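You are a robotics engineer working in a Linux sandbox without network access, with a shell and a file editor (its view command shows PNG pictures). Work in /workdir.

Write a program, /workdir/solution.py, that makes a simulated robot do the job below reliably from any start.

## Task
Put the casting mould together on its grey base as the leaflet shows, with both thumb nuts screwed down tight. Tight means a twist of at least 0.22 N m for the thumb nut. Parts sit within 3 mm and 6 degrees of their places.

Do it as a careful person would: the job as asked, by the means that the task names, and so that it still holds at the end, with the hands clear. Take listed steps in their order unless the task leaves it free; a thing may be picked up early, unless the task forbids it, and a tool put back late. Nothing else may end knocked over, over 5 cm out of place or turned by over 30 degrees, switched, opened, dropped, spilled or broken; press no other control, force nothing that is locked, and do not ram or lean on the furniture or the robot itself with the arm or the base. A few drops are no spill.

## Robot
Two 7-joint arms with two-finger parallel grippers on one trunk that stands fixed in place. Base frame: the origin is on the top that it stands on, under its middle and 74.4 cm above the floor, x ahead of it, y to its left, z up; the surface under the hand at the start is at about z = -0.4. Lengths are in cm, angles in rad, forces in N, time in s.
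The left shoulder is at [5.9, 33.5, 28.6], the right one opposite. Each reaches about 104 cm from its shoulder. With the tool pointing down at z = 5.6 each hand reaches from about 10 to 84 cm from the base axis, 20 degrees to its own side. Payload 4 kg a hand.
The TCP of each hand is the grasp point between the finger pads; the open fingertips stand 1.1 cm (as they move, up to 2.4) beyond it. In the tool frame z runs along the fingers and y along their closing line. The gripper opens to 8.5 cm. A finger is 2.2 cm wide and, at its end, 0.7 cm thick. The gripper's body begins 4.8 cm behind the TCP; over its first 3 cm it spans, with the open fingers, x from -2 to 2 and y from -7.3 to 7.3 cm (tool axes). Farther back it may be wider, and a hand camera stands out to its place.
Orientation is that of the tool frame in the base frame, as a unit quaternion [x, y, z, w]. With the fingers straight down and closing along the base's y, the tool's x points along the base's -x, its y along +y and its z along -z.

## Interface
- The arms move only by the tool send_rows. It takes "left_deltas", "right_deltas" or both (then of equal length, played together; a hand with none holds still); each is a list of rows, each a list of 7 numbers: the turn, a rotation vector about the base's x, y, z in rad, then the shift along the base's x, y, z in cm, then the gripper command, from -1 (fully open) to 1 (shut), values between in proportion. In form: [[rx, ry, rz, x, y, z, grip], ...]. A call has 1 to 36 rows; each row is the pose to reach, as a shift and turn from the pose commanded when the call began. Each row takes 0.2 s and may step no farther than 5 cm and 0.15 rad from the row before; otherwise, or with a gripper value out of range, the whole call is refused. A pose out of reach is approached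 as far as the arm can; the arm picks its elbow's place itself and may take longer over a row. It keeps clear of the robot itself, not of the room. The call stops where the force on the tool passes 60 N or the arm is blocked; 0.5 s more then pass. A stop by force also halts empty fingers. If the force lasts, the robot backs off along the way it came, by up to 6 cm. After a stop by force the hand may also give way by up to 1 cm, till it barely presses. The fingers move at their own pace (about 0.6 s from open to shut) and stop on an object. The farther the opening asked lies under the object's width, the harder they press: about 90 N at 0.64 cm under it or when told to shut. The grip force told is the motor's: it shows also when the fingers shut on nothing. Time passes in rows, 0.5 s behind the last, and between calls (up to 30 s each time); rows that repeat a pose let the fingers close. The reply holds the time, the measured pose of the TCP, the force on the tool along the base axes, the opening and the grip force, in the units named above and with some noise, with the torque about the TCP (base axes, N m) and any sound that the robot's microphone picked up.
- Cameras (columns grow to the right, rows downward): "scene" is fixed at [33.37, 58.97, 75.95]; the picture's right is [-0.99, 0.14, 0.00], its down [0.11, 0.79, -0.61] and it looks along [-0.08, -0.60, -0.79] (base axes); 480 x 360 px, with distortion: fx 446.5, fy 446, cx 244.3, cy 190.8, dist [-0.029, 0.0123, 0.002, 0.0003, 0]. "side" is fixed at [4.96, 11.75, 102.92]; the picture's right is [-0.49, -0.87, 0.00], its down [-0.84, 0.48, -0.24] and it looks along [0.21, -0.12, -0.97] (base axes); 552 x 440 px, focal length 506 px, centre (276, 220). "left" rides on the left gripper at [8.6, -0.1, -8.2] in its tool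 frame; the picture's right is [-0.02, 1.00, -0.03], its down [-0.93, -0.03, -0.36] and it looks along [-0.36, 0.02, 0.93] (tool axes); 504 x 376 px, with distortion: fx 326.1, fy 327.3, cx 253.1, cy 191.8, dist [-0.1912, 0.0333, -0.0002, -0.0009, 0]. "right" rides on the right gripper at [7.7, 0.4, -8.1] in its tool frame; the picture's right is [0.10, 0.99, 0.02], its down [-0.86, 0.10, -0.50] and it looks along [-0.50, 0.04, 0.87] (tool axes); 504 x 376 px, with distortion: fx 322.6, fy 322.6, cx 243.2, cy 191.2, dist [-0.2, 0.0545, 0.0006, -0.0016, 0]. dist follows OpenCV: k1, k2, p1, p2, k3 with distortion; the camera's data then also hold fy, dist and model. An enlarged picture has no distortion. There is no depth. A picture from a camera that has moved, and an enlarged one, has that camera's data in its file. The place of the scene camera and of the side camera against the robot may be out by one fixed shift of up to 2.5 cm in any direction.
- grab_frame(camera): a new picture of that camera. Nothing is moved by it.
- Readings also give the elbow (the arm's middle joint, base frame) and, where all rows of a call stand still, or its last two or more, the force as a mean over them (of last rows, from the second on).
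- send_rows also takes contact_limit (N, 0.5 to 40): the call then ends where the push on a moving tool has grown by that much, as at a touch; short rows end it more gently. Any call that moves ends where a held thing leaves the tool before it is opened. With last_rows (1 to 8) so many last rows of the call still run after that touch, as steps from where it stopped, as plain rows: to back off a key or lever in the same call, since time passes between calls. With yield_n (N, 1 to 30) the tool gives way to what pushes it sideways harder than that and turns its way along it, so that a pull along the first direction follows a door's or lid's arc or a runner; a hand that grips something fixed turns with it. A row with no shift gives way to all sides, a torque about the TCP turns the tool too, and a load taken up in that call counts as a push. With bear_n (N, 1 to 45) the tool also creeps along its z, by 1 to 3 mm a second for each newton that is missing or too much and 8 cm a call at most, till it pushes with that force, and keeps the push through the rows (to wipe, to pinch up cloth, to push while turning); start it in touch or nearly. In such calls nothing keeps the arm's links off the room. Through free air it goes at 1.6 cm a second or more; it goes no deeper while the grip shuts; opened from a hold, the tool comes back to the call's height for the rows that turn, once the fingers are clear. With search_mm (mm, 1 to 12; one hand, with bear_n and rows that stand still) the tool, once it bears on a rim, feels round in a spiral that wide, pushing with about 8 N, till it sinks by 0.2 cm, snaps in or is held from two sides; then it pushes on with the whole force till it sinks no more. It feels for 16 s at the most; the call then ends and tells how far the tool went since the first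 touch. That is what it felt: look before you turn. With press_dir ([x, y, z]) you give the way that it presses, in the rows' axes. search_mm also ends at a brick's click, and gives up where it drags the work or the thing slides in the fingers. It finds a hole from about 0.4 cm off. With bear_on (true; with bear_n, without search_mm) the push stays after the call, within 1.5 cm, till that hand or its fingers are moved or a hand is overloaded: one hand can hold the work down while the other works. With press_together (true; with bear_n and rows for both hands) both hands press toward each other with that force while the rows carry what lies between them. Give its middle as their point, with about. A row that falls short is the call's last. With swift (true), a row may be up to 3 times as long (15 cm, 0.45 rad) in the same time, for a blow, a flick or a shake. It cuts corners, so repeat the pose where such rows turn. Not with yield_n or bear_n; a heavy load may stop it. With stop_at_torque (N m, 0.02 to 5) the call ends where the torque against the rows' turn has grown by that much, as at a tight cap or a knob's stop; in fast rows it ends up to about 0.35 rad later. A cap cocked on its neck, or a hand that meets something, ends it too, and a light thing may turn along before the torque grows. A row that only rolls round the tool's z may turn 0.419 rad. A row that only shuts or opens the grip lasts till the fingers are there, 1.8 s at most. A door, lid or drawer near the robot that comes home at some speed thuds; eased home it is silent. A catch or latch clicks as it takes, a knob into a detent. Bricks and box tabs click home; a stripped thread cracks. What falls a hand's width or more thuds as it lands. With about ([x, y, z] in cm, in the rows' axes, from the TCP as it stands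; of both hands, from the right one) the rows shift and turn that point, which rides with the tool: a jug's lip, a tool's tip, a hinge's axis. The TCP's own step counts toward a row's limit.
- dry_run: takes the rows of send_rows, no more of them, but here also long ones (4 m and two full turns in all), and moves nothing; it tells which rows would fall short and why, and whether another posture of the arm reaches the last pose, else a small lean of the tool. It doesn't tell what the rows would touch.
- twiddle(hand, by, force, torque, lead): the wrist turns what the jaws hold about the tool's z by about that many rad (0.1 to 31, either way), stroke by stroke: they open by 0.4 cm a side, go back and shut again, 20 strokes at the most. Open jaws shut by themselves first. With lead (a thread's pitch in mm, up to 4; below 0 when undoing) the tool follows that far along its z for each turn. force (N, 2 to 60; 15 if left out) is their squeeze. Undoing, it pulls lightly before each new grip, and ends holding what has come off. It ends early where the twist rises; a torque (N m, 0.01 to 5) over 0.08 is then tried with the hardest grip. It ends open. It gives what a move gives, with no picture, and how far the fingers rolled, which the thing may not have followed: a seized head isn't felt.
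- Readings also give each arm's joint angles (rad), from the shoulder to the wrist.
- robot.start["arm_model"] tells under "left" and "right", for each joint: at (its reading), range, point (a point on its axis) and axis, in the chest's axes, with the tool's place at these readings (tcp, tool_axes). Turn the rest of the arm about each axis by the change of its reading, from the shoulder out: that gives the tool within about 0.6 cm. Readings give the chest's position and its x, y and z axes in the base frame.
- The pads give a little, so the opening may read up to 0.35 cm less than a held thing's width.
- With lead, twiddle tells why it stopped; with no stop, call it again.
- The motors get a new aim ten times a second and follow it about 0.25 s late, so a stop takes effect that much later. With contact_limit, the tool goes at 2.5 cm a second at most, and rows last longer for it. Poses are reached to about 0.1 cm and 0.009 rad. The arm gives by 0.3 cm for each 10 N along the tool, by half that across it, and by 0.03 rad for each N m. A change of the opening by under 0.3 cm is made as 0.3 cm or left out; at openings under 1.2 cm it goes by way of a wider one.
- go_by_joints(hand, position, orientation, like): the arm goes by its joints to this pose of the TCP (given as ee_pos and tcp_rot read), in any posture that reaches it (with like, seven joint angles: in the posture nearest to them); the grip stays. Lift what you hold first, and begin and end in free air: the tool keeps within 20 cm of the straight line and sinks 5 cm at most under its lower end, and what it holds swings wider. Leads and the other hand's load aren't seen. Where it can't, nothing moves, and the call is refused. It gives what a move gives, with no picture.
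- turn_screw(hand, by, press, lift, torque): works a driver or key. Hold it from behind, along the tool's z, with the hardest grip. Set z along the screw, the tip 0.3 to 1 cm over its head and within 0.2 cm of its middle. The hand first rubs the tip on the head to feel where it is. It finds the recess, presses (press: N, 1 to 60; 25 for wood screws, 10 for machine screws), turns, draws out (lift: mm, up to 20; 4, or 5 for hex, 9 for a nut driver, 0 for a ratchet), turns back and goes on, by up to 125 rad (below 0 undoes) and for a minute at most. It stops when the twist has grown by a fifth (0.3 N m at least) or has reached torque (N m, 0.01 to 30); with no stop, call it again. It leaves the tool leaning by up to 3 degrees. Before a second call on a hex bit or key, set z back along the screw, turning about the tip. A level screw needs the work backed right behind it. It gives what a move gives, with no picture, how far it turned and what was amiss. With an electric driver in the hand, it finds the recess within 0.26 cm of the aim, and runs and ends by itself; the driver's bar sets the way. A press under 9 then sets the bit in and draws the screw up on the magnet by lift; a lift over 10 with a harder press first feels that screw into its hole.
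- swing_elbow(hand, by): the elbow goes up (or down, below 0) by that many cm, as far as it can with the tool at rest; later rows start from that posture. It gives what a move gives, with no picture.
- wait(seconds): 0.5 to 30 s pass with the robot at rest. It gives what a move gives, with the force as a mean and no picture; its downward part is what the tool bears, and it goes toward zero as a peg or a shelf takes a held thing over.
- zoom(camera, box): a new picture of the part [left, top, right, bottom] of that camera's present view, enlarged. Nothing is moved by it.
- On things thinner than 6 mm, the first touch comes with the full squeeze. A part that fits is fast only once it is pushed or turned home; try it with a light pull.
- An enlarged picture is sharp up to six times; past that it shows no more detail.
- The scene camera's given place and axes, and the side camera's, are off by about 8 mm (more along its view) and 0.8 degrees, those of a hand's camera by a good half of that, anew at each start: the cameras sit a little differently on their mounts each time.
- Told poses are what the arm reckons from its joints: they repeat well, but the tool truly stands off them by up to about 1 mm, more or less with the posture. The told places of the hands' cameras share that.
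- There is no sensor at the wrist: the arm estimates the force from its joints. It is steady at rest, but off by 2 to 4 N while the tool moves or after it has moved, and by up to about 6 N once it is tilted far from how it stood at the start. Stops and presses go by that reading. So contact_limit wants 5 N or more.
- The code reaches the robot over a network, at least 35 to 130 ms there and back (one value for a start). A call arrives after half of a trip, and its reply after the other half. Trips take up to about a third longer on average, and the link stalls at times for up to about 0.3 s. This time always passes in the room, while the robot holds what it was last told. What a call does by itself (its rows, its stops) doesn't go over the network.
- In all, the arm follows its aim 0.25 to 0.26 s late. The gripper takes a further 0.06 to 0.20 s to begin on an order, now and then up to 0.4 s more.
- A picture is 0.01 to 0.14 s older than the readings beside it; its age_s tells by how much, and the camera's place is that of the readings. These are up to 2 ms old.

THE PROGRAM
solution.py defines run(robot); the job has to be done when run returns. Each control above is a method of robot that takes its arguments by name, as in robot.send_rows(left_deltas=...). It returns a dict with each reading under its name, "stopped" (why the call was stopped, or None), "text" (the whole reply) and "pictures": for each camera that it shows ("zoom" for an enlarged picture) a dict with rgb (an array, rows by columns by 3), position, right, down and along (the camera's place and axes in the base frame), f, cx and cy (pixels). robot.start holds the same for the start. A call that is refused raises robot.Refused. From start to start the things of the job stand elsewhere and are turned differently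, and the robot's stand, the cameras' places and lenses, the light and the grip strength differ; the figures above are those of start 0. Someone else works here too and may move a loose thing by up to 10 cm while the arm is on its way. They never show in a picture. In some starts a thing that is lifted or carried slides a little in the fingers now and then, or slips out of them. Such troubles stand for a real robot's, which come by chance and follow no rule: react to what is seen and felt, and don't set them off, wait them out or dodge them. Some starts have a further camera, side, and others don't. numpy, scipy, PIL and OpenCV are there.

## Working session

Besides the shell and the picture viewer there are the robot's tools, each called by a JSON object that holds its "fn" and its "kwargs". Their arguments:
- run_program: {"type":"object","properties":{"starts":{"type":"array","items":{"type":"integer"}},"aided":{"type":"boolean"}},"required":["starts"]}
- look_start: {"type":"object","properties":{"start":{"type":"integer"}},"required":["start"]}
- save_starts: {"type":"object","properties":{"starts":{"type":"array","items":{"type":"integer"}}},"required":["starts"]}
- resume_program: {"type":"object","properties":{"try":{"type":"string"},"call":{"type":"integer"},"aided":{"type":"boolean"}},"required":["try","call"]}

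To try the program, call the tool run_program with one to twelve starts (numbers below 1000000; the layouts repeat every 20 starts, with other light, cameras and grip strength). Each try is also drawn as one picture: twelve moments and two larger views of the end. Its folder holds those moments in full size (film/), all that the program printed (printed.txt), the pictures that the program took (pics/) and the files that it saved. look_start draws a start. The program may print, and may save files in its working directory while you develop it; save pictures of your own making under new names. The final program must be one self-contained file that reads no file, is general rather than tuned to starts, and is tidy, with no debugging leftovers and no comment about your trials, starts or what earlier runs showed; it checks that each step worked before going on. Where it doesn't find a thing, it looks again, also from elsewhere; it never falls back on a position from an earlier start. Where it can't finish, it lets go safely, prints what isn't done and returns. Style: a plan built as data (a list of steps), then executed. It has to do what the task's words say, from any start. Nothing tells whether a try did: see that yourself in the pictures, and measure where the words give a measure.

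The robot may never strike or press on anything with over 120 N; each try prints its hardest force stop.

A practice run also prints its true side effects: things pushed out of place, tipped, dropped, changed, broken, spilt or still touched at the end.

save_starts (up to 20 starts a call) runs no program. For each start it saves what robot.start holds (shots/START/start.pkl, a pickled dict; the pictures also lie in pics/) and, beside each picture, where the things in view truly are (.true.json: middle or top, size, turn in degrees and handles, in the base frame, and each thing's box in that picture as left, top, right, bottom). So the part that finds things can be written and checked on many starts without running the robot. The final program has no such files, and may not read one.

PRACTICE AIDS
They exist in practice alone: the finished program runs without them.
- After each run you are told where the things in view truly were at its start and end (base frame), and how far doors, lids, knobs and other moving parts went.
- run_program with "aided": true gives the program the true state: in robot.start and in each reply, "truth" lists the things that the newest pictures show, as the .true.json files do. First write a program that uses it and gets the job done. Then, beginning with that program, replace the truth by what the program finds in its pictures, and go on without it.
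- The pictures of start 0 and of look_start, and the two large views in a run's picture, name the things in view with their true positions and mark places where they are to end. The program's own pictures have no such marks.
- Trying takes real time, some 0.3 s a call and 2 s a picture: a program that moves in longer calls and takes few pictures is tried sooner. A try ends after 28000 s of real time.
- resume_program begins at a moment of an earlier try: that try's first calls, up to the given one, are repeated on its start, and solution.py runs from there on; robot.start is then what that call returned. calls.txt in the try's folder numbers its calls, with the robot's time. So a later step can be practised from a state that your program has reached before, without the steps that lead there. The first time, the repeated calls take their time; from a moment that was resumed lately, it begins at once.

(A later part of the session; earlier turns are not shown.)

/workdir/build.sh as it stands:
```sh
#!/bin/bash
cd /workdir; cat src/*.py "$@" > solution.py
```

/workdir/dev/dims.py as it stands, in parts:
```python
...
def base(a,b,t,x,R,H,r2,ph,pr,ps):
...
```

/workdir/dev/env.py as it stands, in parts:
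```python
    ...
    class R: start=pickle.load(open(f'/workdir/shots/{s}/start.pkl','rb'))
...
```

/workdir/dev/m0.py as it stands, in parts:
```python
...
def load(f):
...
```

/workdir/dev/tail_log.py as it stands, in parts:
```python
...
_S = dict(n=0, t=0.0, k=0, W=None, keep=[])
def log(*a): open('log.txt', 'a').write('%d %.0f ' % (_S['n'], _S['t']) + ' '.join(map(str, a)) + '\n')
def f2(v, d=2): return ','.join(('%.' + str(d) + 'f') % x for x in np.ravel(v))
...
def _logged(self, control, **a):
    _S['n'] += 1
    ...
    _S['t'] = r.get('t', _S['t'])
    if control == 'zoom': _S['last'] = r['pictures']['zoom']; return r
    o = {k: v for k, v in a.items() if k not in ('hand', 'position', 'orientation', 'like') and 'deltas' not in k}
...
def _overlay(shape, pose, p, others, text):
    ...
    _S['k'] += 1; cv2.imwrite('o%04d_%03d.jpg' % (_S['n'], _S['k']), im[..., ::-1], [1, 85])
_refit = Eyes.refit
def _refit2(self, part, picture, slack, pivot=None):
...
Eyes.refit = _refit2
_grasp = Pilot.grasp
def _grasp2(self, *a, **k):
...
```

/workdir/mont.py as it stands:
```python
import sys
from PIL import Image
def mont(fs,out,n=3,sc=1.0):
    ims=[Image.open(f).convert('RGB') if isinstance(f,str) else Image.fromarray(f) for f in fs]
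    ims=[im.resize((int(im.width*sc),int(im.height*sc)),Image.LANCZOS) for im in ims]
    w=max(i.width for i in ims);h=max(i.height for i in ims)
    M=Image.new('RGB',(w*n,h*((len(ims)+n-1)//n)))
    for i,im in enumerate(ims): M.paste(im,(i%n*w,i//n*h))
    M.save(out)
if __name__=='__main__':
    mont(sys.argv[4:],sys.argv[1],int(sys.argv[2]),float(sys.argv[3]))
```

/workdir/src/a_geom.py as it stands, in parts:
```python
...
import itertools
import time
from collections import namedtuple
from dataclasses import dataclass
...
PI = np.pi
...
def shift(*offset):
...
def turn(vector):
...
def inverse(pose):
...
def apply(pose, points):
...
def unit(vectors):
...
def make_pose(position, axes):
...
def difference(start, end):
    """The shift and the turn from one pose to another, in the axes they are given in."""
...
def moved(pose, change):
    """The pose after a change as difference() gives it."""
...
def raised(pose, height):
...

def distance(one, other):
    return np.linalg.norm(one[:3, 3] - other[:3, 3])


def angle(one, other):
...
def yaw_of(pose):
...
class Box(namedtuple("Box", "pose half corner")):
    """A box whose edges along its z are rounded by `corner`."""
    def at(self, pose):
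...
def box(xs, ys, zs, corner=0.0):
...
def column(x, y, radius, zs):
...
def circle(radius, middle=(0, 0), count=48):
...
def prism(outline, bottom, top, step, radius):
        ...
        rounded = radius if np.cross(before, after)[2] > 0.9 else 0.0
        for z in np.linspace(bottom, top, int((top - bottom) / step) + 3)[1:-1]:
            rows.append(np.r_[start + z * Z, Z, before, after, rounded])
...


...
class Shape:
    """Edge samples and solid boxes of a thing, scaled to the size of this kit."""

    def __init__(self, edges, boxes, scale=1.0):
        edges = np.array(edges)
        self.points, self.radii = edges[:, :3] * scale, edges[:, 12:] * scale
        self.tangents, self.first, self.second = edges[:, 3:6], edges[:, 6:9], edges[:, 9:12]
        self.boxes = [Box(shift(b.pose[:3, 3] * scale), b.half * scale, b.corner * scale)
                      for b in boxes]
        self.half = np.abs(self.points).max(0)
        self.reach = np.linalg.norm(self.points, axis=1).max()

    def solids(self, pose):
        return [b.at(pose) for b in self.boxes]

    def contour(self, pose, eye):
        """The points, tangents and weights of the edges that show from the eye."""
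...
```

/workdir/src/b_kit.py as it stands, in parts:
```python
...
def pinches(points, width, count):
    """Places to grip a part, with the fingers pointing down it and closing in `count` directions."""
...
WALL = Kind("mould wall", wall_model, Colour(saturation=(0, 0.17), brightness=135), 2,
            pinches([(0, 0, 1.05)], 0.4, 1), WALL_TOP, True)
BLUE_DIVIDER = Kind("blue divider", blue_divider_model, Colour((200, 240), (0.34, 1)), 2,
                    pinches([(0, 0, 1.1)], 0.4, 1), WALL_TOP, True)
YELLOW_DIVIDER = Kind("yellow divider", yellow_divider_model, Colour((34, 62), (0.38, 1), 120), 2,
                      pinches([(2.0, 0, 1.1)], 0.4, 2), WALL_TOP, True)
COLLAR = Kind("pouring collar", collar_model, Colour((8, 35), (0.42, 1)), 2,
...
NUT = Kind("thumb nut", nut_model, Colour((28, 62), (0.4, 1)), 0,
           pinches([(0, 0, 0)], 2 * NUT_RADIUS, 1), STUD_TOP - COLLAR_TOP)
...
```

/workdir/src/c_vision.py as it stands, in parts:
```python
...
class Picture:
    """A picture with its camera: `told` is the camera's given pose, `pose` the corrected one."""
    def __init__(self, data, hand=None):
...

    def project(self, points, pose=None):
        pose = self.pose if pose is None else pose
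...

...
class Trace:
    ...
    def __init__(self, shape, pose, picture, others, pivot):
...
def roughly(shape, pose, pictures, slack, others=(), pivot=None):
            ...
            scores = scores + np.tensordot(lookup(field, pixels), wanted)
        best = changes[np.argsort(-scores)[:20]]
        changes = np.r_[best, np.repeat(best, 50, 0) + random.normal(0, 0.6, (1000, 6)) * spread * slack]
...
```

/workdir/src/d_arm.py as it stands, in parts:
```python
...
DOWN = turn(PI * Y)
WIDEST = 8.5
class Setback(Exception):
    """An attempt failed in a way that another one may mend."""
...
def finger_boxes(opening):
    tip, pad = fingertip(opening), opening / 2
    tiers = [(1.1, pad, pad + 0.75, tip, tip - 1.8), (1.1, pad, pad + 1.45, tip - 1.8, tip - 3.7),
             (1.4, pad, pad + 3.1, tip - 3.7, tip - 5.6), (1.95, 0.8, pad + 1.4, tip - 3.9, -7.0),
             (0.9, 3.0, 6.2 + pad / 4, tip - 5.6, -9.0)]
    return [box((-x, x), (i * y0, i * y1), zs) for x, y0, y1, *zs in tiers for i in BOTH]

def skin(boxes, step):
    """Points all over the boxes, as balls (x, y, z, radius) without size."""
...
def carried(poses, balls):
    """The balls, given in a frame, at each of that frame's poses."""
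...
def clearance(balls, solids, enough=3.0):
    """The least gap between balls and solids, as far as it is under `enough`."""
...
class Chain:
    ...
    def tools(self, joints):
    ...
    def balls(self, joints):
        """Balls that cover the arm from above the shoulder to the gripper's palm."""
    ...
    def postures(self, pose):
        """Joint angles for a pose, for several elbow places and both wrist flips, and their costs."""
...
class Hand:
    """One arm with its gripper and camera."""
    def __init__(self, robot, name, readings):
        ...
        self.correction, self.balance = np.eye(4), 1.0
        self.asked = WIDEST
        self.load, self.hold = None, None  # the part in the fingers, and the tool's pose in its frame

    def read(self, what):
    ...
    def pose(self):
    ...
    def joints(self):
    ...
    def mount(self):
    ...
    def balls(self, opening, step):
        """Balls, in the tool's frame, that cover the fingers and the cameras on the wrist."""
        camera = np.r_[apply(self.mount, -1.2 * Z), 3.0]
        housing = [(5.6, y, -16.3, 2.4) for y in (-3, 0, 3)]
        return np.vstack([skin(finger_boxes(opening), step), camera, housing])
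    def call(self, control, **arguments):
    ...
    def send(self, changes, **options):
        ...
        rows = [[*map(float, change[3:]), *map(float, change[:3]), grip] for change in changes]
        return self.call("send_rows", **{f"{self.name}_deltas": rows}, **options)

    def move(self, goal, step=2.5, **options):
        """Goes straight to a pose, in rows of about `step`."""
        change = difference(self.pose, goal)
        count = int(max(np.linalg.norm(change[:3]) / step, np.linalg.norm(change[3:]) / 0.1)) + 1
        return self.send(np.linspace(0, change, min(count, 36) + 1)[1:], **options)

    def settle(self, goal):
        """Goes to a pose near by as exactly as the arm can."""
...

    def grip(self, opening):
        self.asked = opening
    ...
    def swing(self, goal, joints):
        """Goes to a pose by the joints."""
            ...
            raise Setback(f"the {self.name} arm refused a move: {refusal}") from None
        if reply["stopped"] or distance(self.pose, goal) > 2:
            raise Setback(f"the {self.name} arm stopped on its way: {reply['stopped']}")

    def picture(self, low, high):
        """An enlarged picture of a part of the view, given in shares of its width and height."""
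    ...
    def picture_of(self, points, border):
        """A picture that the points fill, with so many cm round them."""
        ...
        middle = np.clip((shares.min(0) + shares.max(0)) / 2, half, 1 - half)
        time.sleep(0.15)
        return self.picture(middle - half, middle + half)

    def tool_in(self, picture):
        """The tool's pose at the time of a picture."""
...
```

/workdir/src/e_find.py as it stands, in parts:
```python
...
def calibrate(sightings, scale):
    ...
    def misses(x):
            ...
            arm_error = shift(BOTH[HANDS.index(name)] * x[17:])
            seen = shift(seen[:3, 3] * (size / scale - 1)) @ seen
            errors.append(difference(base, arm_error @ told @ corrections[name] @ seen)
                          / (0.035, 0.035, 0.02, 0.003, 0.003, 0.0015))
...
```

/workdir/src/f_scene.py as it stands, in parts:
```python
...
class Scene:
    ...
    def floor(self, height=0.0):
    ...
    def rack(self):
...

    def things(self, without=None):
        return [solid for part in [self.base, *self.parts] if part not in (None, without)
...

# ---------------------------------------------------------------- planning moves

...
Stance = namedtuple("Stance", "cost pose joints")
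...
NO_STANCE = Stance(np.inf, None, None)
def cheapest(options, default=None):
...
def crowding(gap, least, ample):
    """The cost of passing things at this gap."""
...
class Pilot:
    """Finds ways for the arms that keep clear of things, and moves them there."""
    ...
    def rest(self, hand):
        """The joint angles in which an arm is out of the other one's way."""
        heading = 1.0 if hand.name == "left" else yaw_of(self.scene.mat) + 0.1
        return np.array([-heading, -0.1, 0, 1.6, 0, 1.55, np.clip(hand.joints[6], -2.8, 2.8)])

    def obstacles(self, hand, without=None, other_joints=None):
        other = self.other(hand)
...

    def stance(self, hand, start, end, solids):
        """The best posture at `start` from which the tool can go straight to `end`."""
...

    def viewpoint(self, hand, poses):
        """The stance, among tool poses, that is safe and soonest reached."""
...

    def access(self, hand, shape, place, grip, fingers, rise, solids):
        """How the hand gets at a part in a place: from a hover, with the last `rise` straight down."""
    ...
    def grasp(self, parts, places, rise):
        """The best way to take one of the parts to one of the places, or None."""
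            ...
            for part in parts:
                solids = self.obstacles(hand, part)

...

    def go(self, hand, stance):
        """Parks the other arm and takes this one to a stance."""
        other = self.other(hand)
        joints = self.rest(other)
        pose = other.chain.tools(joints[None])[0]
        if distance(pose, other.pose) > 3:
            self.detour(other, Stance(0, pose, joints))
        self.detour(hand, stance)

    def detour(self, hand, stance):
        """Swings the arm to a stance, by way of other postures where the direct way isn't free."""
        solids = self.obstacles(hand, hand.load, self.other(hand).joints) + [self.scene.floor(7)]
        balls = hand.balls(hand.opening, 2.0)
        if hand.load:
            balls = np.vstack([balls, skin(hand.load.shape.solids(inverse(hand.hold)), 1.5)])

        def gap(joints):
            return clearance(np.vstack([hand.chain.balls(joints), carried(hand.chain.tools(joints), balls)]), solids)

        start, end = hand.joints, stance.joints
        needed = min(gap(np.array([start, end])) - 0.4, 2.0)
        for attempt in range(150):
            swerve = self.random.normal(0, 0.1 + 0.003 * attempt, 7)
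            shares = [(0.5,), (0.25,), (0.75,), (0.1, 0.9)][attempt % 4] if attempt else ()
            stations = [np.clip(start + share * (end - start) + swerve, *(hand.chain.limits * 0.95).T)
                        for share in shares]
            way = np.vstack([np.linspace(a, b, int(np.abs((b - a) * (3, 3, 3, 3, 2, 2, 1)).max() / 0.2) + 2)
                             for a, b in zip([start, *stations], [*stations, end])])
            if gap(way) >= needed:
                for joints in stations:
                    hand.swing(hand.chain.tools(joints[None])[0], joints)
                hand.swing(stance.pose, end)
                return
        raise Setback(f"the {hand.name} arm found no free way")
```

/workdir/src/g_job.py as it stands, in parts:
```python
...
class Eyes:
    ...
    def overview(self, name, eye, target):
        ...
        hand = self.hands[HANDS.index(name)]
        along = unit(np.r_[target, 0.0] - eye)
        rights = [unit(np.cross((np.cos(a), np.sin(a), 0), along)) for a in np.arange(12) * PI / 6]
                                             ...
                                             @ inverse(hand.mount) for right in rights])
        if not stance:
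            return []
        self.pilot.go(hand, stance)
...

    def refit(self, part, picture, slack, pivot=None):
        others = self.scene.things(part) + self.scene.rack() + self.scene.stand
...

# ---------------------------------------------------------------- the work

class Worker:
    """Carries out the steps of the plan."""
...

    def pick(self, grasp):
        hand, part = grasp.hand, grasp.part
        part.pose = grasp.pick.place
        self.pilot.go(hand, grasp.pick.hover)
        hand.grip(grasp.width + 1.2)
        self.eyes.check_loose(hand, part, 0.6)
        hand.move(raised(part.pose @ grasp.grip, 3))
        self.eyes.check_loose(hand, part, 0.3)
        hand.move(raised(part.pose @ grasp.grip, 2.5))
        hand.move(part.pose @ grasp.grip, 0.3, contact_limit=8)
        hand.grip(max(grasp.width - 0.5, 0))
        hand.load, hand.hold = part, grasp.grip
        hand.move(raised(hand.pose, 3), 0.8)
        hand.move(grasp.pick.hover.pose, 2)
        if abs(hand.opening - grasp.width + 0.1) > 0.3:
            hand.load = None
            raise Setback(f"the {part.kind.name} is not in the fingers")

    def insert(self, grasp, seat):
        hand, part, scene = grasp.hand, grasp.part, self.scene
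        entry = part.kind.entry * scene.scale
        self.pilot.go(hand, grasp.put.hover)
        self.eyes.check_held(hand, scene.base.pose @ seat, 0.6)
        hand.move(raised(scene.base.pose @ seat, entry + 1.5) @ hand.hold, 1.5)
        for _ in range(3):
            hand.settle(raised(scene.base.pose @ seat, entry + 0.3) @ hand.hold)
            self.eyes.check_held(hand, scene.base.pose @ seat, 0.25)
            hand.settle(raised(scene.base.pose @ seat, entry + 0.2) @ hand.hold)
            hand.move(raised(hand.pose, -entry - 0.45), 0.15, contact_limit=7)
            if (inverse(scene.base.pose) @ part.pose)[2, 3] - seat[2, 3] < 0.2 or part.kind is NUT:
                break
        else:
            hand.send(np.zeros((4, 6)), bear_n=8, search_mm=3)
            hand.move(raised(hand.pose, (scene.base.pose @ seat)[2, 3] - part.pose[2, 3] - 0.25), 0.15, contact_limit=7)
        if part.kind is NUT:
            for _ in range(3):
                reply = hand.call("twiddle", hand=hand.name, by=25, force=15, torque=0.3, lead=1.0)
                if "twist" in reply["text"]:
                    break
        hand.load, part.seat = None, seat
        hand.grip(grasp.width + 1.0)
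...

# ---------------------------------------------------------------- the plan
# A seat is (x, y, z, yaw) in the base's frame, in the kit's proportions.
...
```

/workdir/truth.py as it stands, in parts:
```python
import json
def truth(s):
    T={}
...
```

View /workdir/v/a.png

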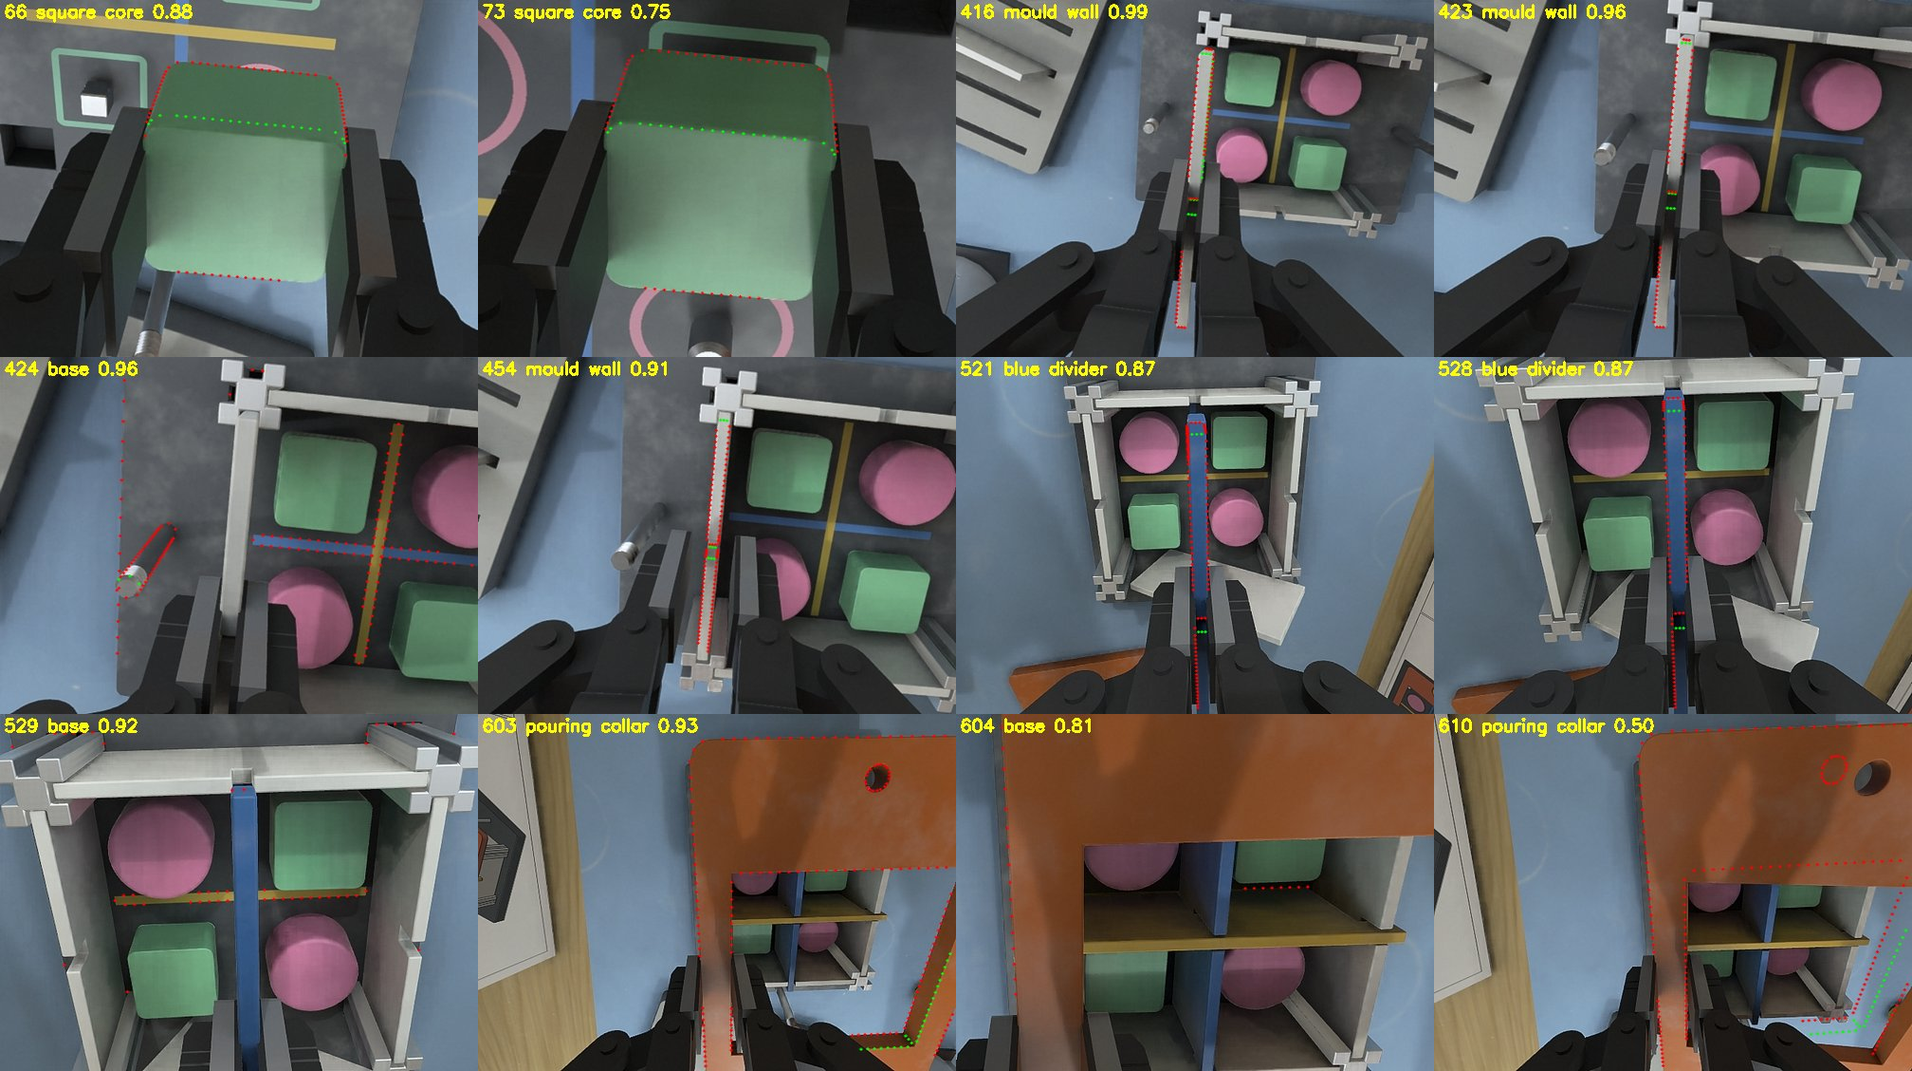

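```bash
cd /workdir/dev && cat >> env.py <<'E'
from PIL import Image
def pic_of(run,f):
    p=Picture.__new__(Picture); p.raw=np.array(Image.open(f'/workdir/runs/{run}/pics/%03d_zoom.png'%f['n']).convert('RGB')); p.rgb=(p.raw*f['balance']).astype(np.float32)
    p.pose,p.told,p.focal,p.centre,p.lens,p.size=f['cam'],f['told'],f['focal'],f['centre'],np.zeros(5),np.array(p.raw.shape[1::-1]); p.fingers=[Box(*b) for b in f['fingers']]; return p
E
ls ../runs/008_start0/pics | wc -l;  ls ../runs/008_start0/pics | tail -3; du -sh ../runs/008_start0; df -h /workdir | tail -1; grep -c zoom ../runs/008_start0/calls.txt
cat > tail_x.py <<'E'

def run(robot):
    w=Worker(robot); L,R=w.hands; D=[]
    T=shift(30,-5,16)@turn(1.57*Z)@DOWN
    w.pilot.go(R,w.pilot.viewpoint(R,[T,T@turn(PI*Z)]))
    eye=np.array([30,27,27.]); along=unit(np.array([30,-5,20])-eye)
    rights = [unit(np.cross((np.cos(a), np.sin(a), .3), along)) for a in np.arange(12) * PI / 6]
    st=w.pilot.viewpoint(L,[make_pose(eye,[r,np.cross(along,r),along])@inverse(L.mount) for r in rights])
    L.swing(st.pose,st.joints)
    def shot(b):
        p=L.picture_of(apply(R.pose,np.array([[0,0,3-b]])),b); im=np.ascontiguousarray((255*(p.raw/255)**.5).astype(np.uint8))
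        for x,y,z,r in carried([R.pose],R.balls(R.opening,9)).tolist()+R.chain.balls(R.joints).tolist():
            if r: cv2.circle(im,tuple(p.project(np.array([x,y,z])).astype(int)),int(r*p.focal[0]/np.linalg.norm(p.eye-[x,y,z])),(0,255,0),1)
        for bx in finger_boxes(R.opening):
            c=apply(R.pose@bx.pose,np.array(list(itertools.product((1,-1),repeat=3)))*bx.half)
            cv2.polylines(im,[cv2.convexHull(p.project(c).astype(np.int32))],True,(255,0,0),1)
        D.append(im)
    for o in (4.4,1.4): R.grip(o); shot(6)
    st=w.pilot.viewpoint(R,[R.pose@turn(PI/2*Z),R.pose@turn(-PI/2*Z)]); R.swing(st.pose,st.joints); shot(6); shot(14)
    cv2.imwrite('g.png',np.vstack([np.hstack(D[:2]),np.hstack(D[2:])])[...,::-1])
E
cd ..; python3 - <<'E'
p='/workdir/src/f_scene.py'; s=open(p).read()
s=s.replace("yaw_of(self.scene.mat) + 0.1\n        return np.array([-heading, -0.1, 0, 1.6, 0, 1.55, np.clip(hand.joints[6], -2.8, 2.8)])","yaw_of(self.scene.mat) + 0.2\n        return np.array([hand.chain.axes[0, 2] * heading, -0.1, 0, 1.6, 0, 1.55, np.clip(hand.joints[6], -2.8, 2.8)])")
open(p,'w').write(s)
E
./build.sh dev/tail_log.py dev/tail_x.py
```

```text
334
650_zoom.png
656_zoom.json
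656_zoom.png
45M	../runs/008_start0
/dev/vda        252G  1.9G   80G   3% /
163
```

{"fn": "run_program", "kwargs": {"starts": [0], "aided": true}}

```text
start 0: the program ran to its end; ended at 28 s after 10 calls; force stops 0; side effects: none; picture: runs/010_start0/film.png
truly, at the start (base frame, cm): mould base middle [29.0, 7.9, 3.9], turned -84.0 degrees; round core middle [43.8, -4.0, 0.7], turned 135.0 degrees; corner post middle [24.9, -46.3, 2.5], turned 35.0 degrees; square core middle [31.2, -39.7, 0.7], turned -107.0 degrees; corner post middle [44.0, -13.3, 2.5], turned 122.0 degrees; square core middle [35.8, -6.3, 0.7], turned 2.0 degrees; corner post middle [19.6, -43.9, 2.5], turned 98.0 degrees; round core middle [45.4, 10.4, 0.7], turned 158.0 degrees; corner post middle [14.2, -0.3, 2.5], turned 147.0 degrees; mould wall middle [23.6, 32.0, 2.7], turned 75.0 degrees; mould wall middle [26.8, 31.1, 2.7], turned 75.0 degrees; mould wall middle [30.0, 30.3, 2.7], turned 75.0 degrees; mould wall middle [33.2, 29.4, 2.7], turned 75.0 degrees; blue divider middle [39.7, 27.6, 2.7], turned 75.0 degrees; yellow divider middle [36.4, 28.5, 2.7], turned 75.0 degrees; pouring collar middle [22.2, -21.3, 0.1], turned -76.0 degrees
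truly, at the end (base frame, cm): mould base middle [29.0, 7.9, 3.9], turned -84.0 degrees; round core middle [43.8, -4.0, 0.7], turned 135.0 degrees; corner post middle [24.9, -46.3, 2.5], turned 35.0 degrees; square core middle [31.2, -39.7, 0.7], turned -107.0 degrees; corner post middle [44.0, -13.3, 2.5], turned 122.0 degrees; square core middle [35.8, -6.3, 0.7], turned 2.0 degrees; corner post middle [19.6, -43.9, 2.5], turned 98.0 degrees; round core middle [45.4, 10.4, 0.7], turned 158.0 degrees; corner post middle [14.2, -0.3, 2.5], turned 147.0 degrees; mould wall middle [23.6, 32.0, 2.7], turned 75.0 degrees; mould wall middle [26.8, 31.1, 2.7], turned 75.0 degrees; mould wall middle [30.0, 30.3, 2.7], turned 75.0 degrees; mould wall middle [33.2, 29.4, 2.7], turned 75.0 degrees; blue divider middle [39.7, 27.6, 2.7], turned 75.0 degrees; yellow divider middle [36.4, 28.5, 2.7], turned 75.0 degrees; pouring collar middle [22.2, -21.3, 0.1], turned -76.0 degrees
```

View /workdir/runs/010_start0/g.png

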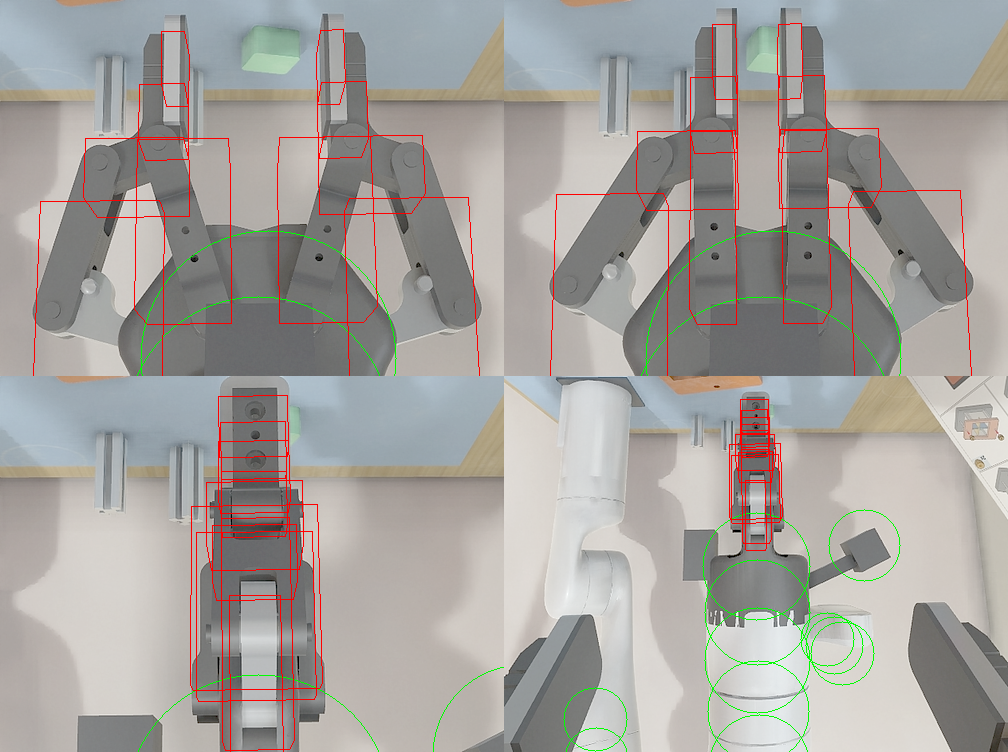

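```bash
cd /workdir && sed -n 56,64p runs/008_start0/calls.txt; python3 - <<'E'
def edit(p,*pairs):
    s=open(p).read()
    for a,b in pairs:
        if isinstance(a,tuple):
            i=s.index(a[0]); j=s.index(a[1],i) if a[1] else len(s); s=s[:i]+b+s[j:]
        else:
            assert s.count(a)==1,(p,a,s.count(a)); s=s.replace(a,b)
    open(p,'w').write(s)
import inspect
open('/workdir/ed.py','w').write('''def edit(p,*pairs):
    import glob
    p=glob.glob('/workdir/src/'+p+'*')[0] if len(p)==1 else '/workdir/'+p
    s=open(p).read()
    for a,b in pairs:
        if isinstance(a,tuple):
            assert s.count(a[0])==1,(p,a,s.count(a[0]))
            i=s.index(a[0]); j=s.index(a[1],i+1) if a[1] else len(s); s=s[:i]+b+s[j:]
        else:
            assert s.count(a)==1,(p,a,s.count(a)); s=s.replace(a,b)
    open(p,'w').write(s)
''')
E
python3 - <<'E'
from ed import edit
edit('a',(('    def __init__(self, edges, boxes, scale=1.0):','    def solids(self, pose):'),'''    def __init__(self, edges, boxes, scale=1.0):
        edges = np.array(edges)
        self.points, self.radii = edges[:, :3] * scale, edges[:, 12:] * scale
        self.tangents, self.first, self.second = edges[:, 3:6], edges[:, 6:9], edges[:, 9:12]
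        self.boxes = [Box(scaled(b.pose, scale), b.half * scale, b.corner * scale) for b in boxes]
        self.half = np.abs(self.points).max(0)
        self.reach = np.linalg.norm(self.points, axis=1).max()

    def edges(self, pose):
        turned = [vectors @ pose[:3, :3].T for vectors in (self.tangents, self.first, self.second)]
        return np.hstack([apply(pose, self.points), *turned, self.radii])

'''),
('def distance(one, other):','''def scaled(pose, scale):
    return shift(pose[:3, 3] * (scale - 1)) @ pose


def distance(one, other):'''),
('''        for z in np.linspace(bottom, top, int((top - bottom) / step) + 3)[1:-1]:''','''        for z in np.linspace(bottom, top, max(int((top - bottom) / step), 4) + 3)[1:-1]:'''))
edit('b',('pinches([(0, 0, 1.05)], 0.4, 1)','pinches([(0, 0, 1.2), (2, 0, 1.2), (-2, 0, 1.2)], 0.4, 1)'),
 ('pinches([(0, 0, 1.1)], 0.4, 1)','pinches([(0, 0, 1.2)], 0.4, 1)'),('(2.0, 0, 1.1)','(2, 0, 1.2)'))
edit('c',('''        best = changes[np.argsort(-scores)[:20]]''','''        scores *= 1 - 0.02 * ((changes / np.maximum(slack, 1e-6)) ** 2).sum(1)
        best = changes[np.argsort(-scores)[:20]]'''))
edit('e',("            seen = shift(seen[:3, 3] * (size / scale - 1)) @ seen\n",""),("corrections[name] @ seen)","corrections[name] @ scaled(seen, size / scale))"))
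edit('d',(('    tiers = [','    return [box((-x, x)'),'''    tiers = [(1.1, pad, pad + 0.75, tip, tip - 0.6), (1.1, pad, pad + 1.35, tip - 0.6, tip - 3.7),
             (1.4, pad, pad + 3.1, tip - 3.7, tip - 5.6), (1.95, pad, pad + 1.4, tip - 3.7, -4.5),
             (1.95, 0.6, pad + 1.2, -4.0, -7.0), (0.9, 3.0, 4.6 + pad / 2, tip - 5.0, -6.0),
             (0.9, 3.0, 6.3 + pad / 4, -5.0, -9.0)]
'''),
("housing = [(5.6, y, -16.3, 2.4) for y in (-3, 0, 3)]","housing = [(5.6, y, -16.3, 2.4) for y in (-3, 0, 3)] + [(-4.0, 0, -9.0, 2.8)]"),
("        self.asked = WIDEST\n","        self.aim, self.asked = self.pose, WIDEST\n"),
('''        return self.call("send_rows", **{f"{self.name}_deltas": rows}, **options)
''','''        reply = self.call("send_rows", **{f"{self.name}_deltas": rows}, **options)
        aim = moved(self.aim, changes[-1])
        self.aim = moved(aim, difference(aim, self.pose) * (1 if reply["stopped"] else 0.45))
        return reply
'''),
("        change = difference(self.pose, goal)\n","        change = difference(self.aim, goal)\n"),
(('    def settle(self','    def grip(self'),''),
('''        if reply["stopped"] or distance''','''        self.aim = self.pose
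        if reply["stopped"] or distance'''),
("        time.sleep(0.15)\n",""),
)
edit('a',("import time\n",""))
edit('f',
(('    def things(self','# ---------------------------------------------------------------- planning'),'''    def things(self, without=()):
        return [solid for part in [self.base, *self.parts] if part and part not in without
                for solid in part.solids()]

    def solids(self, without=()):
        return self.stand + self.room + self.rack() + self.things(without)

    def loose(self, kind):
        return [part for part in self.parts if part.kind is kind and part.seat is None]

    def built(self):
        return [self.base] + [part for part in self.parts if part.seat is not None]

    def mould(self):
        """The base and all that is fitted to it, as one shape."""
        placed = [(part.shape, inverse(self.base.pose) @ part.pose) for part in self.built()]
        return Shape(np.vstack([shape.edges(pose) for shape, pose in placed]),
                     [solid for shape, pose in placed for solid in shape.solids(pose)])

    def move_mould(self, pose):
        motion = pose @ inverse(self.base.pose)
        for part in self.built():
            part.pose = motion @ part.pose

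    def guides(self, shape, seat):
        """The fitted parts whose grooves or notches a plate runs in."""
        balls = skin(shape.solids(seat), 0.5)
        return [part for part in self.built()[1:] if clearance(balls, part.shape.solids(part.seat)) < 0.15]


'''),
(('    def obstacles(self','    def stance(self'),'''    def arm(self, hand, joints):
        """Solids round an arm, with a margin."""
        joints = np.atleast_2d(joints)
        tool = np.array([(0, 0, -1, 4), (0, 4, -6, 3.5), (0, -4, -6, 3.5), (*hand.mount[:3, 3], 3.5)])
        balls = np.vstack([hand.chain.balls(joints), carried(hand.chain.tools(joints), tool)])
        return [column(x, y, r + 1.5, (z - r - 1, z + r + 1)) for x, y, z, r in balls]

    def obstacles(self, hand, without=()):
        """What a hand has to keep clear of while the other arm is at rest."""
        return self.scene.solids(without) + self.arm(self.other(hand), self.rest(self.other(hand)))

'''),
(('    def viewpoint(self','    def access(self'),'''    def viewpoint(self, hand, poses, solids=None):
        """The stance, among tool poses, that is safe and soonest reached."""
        solids = (solids or self.obstacles(hand)) + [self.scene.floor(8)]
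        balls = hand.balls(WIDEST, 2.0)
        stances = [self.stance(hand, pose, pose, solids) for pose in poses
                   if clearance(carried([pose], balls), solids) > 2]
        return cheapest(s._replace(cost=s.cost + 0.5 * np.abs(s.joints - hand.joints).max())
                        for s in stances if s.cost < np.inf)

    def watch(self, hand, place):
        """Brings the other hand's camera to where it sees this hand's part over a place, from the side."""
        watcher, part = self.other(hand), hand.load
        target = place[:3, 3] + 2 * Z
        down = self.stance(hand, place @ hand.hold, hand.pose, [])
        arm = self.arm(hand, [hand.joints] + [down.joints] * (down.joints is not None))
        own = unit((place @ hand.hold @ hand.mount)[:3, 3] - target)

        def flaw(eye):
            ray = unit(eye - target)
            line = np.c_[np.linspace(target + 13 * ray, eye, 10), np.zeros(10)]
            return (crowding(clearance(line, arm + self.scene.stand + self.scene.room), -1, 3)
                    + 6 * max(ray @ own - 0.6, 0) + 6 * part.kind.plate * max(0.5 - abs(ray @ place[:3, 1]), 0))

        camera = watcher.pose @ watcher.mount
        if unit(apply(inverse(camera), target))[2] > 0.95 and flaw(camera[:3, 3]) < 0.5:
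            return
        eyes = [target + reach * apply(turn(heading * Z) @ turn(-slope * Y), X)
                for reach, slope in ((34, 0.6), (42, 0.8)) for heading in np.arange(16) * PI / 8]
        best = NO_STANCE
        for cost, eye in sorted(((2 * flaw(eye) + 0.02 * eye[2], eye) for eye in eyes), key=lambda pair: pair[0]):
            if cost + 0.6 < best.cost:
                stance = self.viewpoint(watcher, watcher.facing(eye, target), self.scene.solids() + arm)
                best = cheapest([best, stance and stance._replace(cost=stance.cost + cost)], NO_STANCE)
        if best.cost < np.inf:
            self.detour(watcher, best)

'''),
("solids = self.obstacles(hand, part)","solids = self.obstacles(hand, [part])"),
(('    def go(self',None),'''    def go(self, hand, stance):
        """Takes an arm to a stance; the other one first makes room, if it has to."""
        other = self.other(hand)
        lower = [shift(0, 0, -6), shift(0, 0, -12)]
        balls = np.vstack([self.sweep(hand, [hand.joints, stance.joints]),
                           carried(lower, self.sweep(hand, [stance.joints] * 2))])
        if clearance(balls, self.arm(other, other.joints)) < 2.5:
            self.park(other)
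        self.detour(hand, stance)

    def park(self, hand):
        joints = self.rest(hand)
        pose = hand.chain.tools(joints[None])[0]
        if distance(pose, hand.pose) > 3:
            self.detour(hand, Stance(0, pose, joints))

    def sweep(self, hand, stations):
        """Balls that cover an arm and its load on the way through some postures."""
        joints = np.vstack([np.linspace(a, b, int(np.abs((b - a) * (3, 3, 3, 3, 2, 2, 1)).max() / 0.2) + 2)
                            for a, b in zip(stations, stations[1:])])
        balls = hand.balls(hand.opening, 2.0)
        if hand.load:
            balls = np.vstack([balls, skin(hand.load.shape.solids(inverse(hand.hold)), 1.5)])
        return np.vstack([hand.chain.balls(joints), carried(hand.chain.tools(joints), balls)])

    def detour(self, hand, stance):
        """Swings the arm to a stance, by way of other postures where the direct way isn't free."""
        other, start, end = self.other(hand), hand.joints, stance.joints
        solids = self.scene.solids([hand.load]) + self.arm(other, other.joints) + [self.scene.floor(7)]
        needed = min(clearance(self.sweep(hand, [joints] * 2), solids, 2.4) for joints in (start, end)) - 0.4
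        for attempt in range(150):
            swerve = self.random.normal(0, 0.1 + 0.003 * attempt, 7)
            shares = [(0.5,), (0.25,), (0.75,), (0.1, 0.9)][attempt % 4] if attempt else ()
            stations = [np.clip(start + share * (end - start) + swerve, *(hand.chain.limits * 0.95).T)
                        for share in shares]
            if clearance(self.sweep(hand, [start, *stations, end]), solids) >= needed:
                for joints in stations:
                    hand.swing(hand.chain.tools(joints[None])[0], joints)
                hand.swing(stance.pose, end)
                return
        raise Setback(f"the {hand.name} arm found no free way")
'''))
edit('d',('    def picture(self, low','''    def facing(self, eye, target):
        """The tool poses at which the camera looks from a place at a target."""
        along = unit(np.subtract(target, eye, dtype=float))
        right = unit(np.cross(along, (1, 0.1, 2)))
        camera = make_pose(eye, [right, np.cross(along, right), along])
        return [camera @ turn(roll * Z) @ inverse(self.mount) for roll in np.arange(12) * PI / 6]

    def picture(self, low'''))
edit('g',
(('        along = unit(np.r_[target','        if not stance:\n            return []'),'''        stance = self.pilot.viewpoint(hand, hand.facing(eye, (*target, 0)))
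'''),
(('    def refit(self','# ---------------------------------------------------------------- the work'),'''    def refit(self, part, pictures, slack, pivot=None):
        return fit(part.shape, part.pose, pictures, slack, self.scene.solids([part]), pivot)

    def check_loose(self, hand, part, slack):
        """Looks whether a part still lies where it lay, and notes its exact place."""
        picture = hand.picture_of(part.points(), 1 + slack)
        found = self.refit(part, [picture], (slack, slack, 0.02, 0, 0, 0.1 * bool(part.kind.turns)))
        if found.support < 0.6:
            self.scene.parts.remove(part)
            raise Setback(f"a {part.kind.name} is not where it was")
        part.pose = found.pose

    def mould_pictures(self, hand, part, slack):
        """Pictures of a part at the mould from both hands, made to agree on where the mould is."""
        scene, mould, pictures = self.scene, self.scene.mould(), []
        foot = shift(*part.pose[:2, 3], scene.base.pose[2, 3] + 1)
        points = np.vstack([part.points(), apply(foot, np.r_[np.eye(3), -np.eye(3)] * (4, 4, 1))])
        for viewer in (hand, self.pilot.other(hand)):
            picture = viewer.picture_of(points, 2.5)
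            picture.fingers += [b.at(hand.pose) for b in finger_boxes(hand.opening) if viewer is not hand]
            found = fit(mould, scene.base.pose, [picture], (slack, slack, 0.15, 0.002, 0.002, 0.05 * slack),
                        scene.solids(scene.built()), foot)
            if viewer is hand:
                if found.support < 0.45:
                    raise Setback("the mould is not where it was")
                scene.move_mould(found.pose)
            if found.support > 0.45:
                picture.reseat(scene.base.pose @ inverse(found.pose))
                pictures.append(picture)
        return pictures

    def check_held(self, hand, seat, slack):
        """Measures the part in the fingers against the mould; gives the pose where it will go in."""
        part, scene = hand.load, self.scene
        pictures = self.mould_pictures(hand, part, slack)
        slip = (slack, 0.15, slack, 0.02, 0.3 * slack, 0.01 * bool(part.kind.turns))
        found = self.refit(part, pictures, slip, hand.pose @ shift(0, 0, 1.5))
        if found.support < 0.5:
            raise Setback(f"the {part.kind.name} does not show in the fingers")
        hand.hold, part.pose = inverse(found.pose) @ hand.pose, found.pose
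        guides = scene.guides(part.shape, seat) if part.kind.plate else []
        for guide in guides:
            found = self.refit(guide, pictures, (0.06, 0.06, 0.01, 0, 0, 0.06 / guide.shape.half[0]))
            if found.support > 0.6 and found.share > 0.3:
                guide.pose = found.pose
        place = scene.base.pose @ seat
        if not guides:
            return place
        arms = np.array([difference(place, guide.pose)[:3] for guide in guides]) * (1, 1, 0)
        plays = np.array([difference(scene.base.pose @ guide.seat, guide.pose)[:3] for guide in guides]) * (1, 1, 0)
        return moved(place, np.r_[plays.mean(0), np.cross(arms, plays).sum(0) / (arms ** 2).sum()])

    def check_seated(self, hand, part, seat):
        """Looks whether a part that was let go sits in its seat."""
        pictures = self.mould_pictures(hand, part, 0.25)
        part.pose = place = self.scene.base.pose @ seat
        found = self.refit(part, pictures, (0.2, 0.2, 0.3, 0.03, 0.03, 0.05 * bool(part.kind.turns)))
        if found.support < 0.5 or distance(found.pose, place) > 0.25 or angle(found.pose, place) > 0.09:
            raise Setback(f"the {part.kind.name} does not sit in its place")
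        play = difference(place, found.pose) * (1, 1, 0, 0, 0, 1)
        part.pose, part.seat = moved(place, play), seat


'''),
(('    def pick(self','# ---------------------------------------------------------------- the plan'),'''    def pick(self, grasp):
        hand, part = grasp.hand, grasp.part
        part.pose = grasp.pick.place
        self.pilot.go(hand, grasp.pick.hover)
        self.eyes.check_loose(hand, part, 0.6)
        hand.grip(grasp.width + 1.2)
        hand.move(raised(part.pose @ grasp.grip, 3), 1.8)
        self.eyes.check_loose(hand, part, 0.3)
        hand.sink(part.pose @ grasp.grip, 0.3)
        hand.grip(max(grasp.width - 0.5, 0))
        hand.load, hand.hold = part, grasp.grip
        hand.move(raised(hand.pose, 3), 0.8)
        hand.move(grasp.pick.hover.pose, 2)
        if abs(hand.opening - grasp.width + 0.1) > 0.3:
            hand.load = None
            raise Setback(f"the {part.kind.name} is not in the fingers")

    def insert(self, grasp, seat):
        hand, part, scene = grasp.hand, grasp.part, self.scene
        self.pilot.go(hand, grasp.put.hover)
        self.pilot.watch(hand, scene.base.pose @ seat)
        height = part.kind.entry * scene.scale
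        hand.move(raised(self.eyes.check_held(hand, seat, 0.7), height + 1.2) @ hand.hold, 1.0)
        misses = 0
        while height > 0.15:
            if misses == len(PROBES):
                raise Setback(f"the {part.kind.name} does not go in")
            place = self.eyes.check_held(hand, seat, 0.3) @ shift(*PROBES[misses], 0)
            hand.move(raised(place, height + 0.6) @ hand.hold, 0.3)
            hand.sink(raised(place, -0.3) @ hand.hold, 0.16)
            reached = part.pose[2, 3] - place[2, 3]
            misses, height = 0 if reached < height - 0.3 else misses + 1, reached
            if part.kind is NUT:
                break
            if height > 0.15:
                hand.move(raised(hand.pose, 1.0), 0.5)
        if part.kind is NUT:
            for _ in range(4):
                reply = hand.call("twiddle", hand=hand.name, by=20, force=15, torque=0.3, lead=1.0)
                hand.aim = hand.pose
                self.eyes.refit(part, self.eyes.mould_pictures(hand, part, 0.3), (0.2, 0.2, 0.5, 0.05, 0.05, 0))
        hand.load = None
        hand.grip(grasp.width + 1.0)
        hand.move(raised(hand.pose, 3), 1)
        self.eyes.check_seated(hand, part, seat)
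        hand.move(grasp.put.hover.pose)
        hand.grip(WIDEST)


'''),
("class Worker:",'''# Where a part is tried in turn, round the place at which it should go in.
PROBES = [(0, 0), (0, 0), (0.06, 0), (-0.06, 0), (0, 0.06), (0, -0.06), *circle(0.12, count=8)]


class Worker:'''))
edit('d',('    def grip(self','''    def sink(self, goal, step):
        """Lines up over a pose and goes down to it, or as far as the first touch."""
        change = difference(self.aim, goal)
        changes = np.tile(change, (min(int(abs(change[2]) / step) + 1, 36), 1))
        changes[:, 2] = np.linspace(0, change[2], len(changes) + 1)[1:]
        return self.send(changes, contact_limit=8)

    def grip(self'''))
edit('dev/tail_log.py',
("    if control == 'zoom': _S['last'] = r['pictures']['zoom']; return r","    if control == 'zoom': _S['z'] = _S.get('z', -1) + 1; return r"),
(("_refit = Eyes.refit","_grasp = Pilot.grasp"),'''_pinit = Picture.__init__
def _pinit2(self, *a, **k): _pinit(self, *a, **k); self.z = _S.get('z', -1)
Picture.__init__ = _pinit2
_winit = Worker.__init__
def _winit2(self, *a): _winit(self, *a); _S['W'] = self
Worker.__init__ = _winit2
_fit = fit
def fit(shape, pose, pictures, slack, others=(), pivot=None):
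    f = _fit(shape, pose, pictures, slack, others, pivot); fr = sys._getframe(1)
    if fr.f_code.co_name == 'refit': fr = fr.f_back
    fn = fr.f_code.co_name
    if fn in ('spot', 'spot_base', '<listcomp>', 'calibrate', 'candidates'): return f
    sc = _S['W'].scene; name = next((k.name for k, s in sc.shapes.items() if s is shape), 'M').split()[-1]
    d = difference(pose, f.pose); R = pictures[0].hand.pose[:3, :3] if fn == 'check_held' and pivot is not None else np.eye(3) if name == 'M' else pose[:3, :3]
    log('fit', fn.replace('mould_pictures', pictures[0].hand.name[0]), name, '%.2f/%.2f' % (f.support, f.share), 'd', f2(d[:3] @ R * 100, 0), f2(d[3:] @ R * 1000, 0))
    for p in pictures: _overlay(shape, f.pose, p, others, '%d %s %.2f' % (_S['n'], name, f.support))
    _S['keep'].append(dict(n=_S['n'], name=next((k.name for k, s in sc.shapes.items() if s is shape), 'M'), fn=fn, prior=pose, pose=f.pose, slack=slack, pivot=pivot, others=[tuple(b) for b in others], scale=sc.scale, support=f.support,
        pics=[dict(z=p.z, cam=p.pose, told=p.told, focal=p.focal, centre=p.centre, fingers=[tuple(b) for b in p.fingers], balance=p.hand.balance, tool=p.hand.tool_in(p)) for p in pictures]))
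    return f
_sink = Hand.sink
def _sink2(self, goal, *a, **k):
    r = _sink(self, goal, *a, **k); log('SINK', f2(difference(goal, self.pose)[:3] * 100, 0), 'stop' if r['stopped'] else '', 'F', f2(self.read('contact_force'), 0)); return r
Hand.sink = _sink2
'''))
edit('c',('    def project(self','''    def reseat(self, motion):
        """Moves the camera to where the picture shows it to be."""
        self.pose = motion @ self.pose

    def project(self'''))
edit('dev/env.py',("f'/workdir/runs/{run}/pics/%03d_zoom.png'%f['n']","sorted(glob.glob(f'/workdir/runs/{run}/pics/*_zoom.png'),key=lambda n:int(n.split('/')[-1].split('_')[0]))[f['z']]"))
E
./build.sh dev/tail_log.py; cd dev; (python3 plan_test.py 5 8 1 > /tmp/a.txt 2>&1 &  python3 plan_test.py 12 13 15 > /tmp/b.txt 2>&1; wait); cat /tmp/a.txt /tmp/b.txt
```

```text
56 127.5 s send_rows
57 127.7 s zoom
58 129.1 s send_rows
59 129.3 s zoom
60 130.2 s send_rows
61 132.5 s send_rows
62 133.7 s send_rows
63 135.1 s send_rows
64 136.6 s send_rows
5 r r44:4.5 | r r | l r r r44:4.0 | r14 r14 r14 r14:3.5 | l | l | l | 5s
8 l l | r l-30:2.9 | l r r-15 l-15 | r r r r | r14 | l-15 | r | 5s
1 r r-15 | r14 FAIL round core [array([43., -0.])] | r l-15 r-15 r-30:4.2 | r-15 r-15 r14 l-30:3.7 | r29 | l | l | 9s
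12 l14 l-15 | l r | r r r-15 r29 | r r r14:3.0 FAIL mould wall [array([14., 34.])] | r14 | r14 | l | 6s
13 r r | r r | r r r-15 r-58:6.0 | r14 r14 r29:4.0 l44:6.3 | r14 | r14 | r | 6s
15 r r | r l14:3.1 | l r r14 r-30:2.8 | r14 r14 r29:3.5 FAIL mould wall [array([15., 38.])] | r14 | r14 | l | 7s
```

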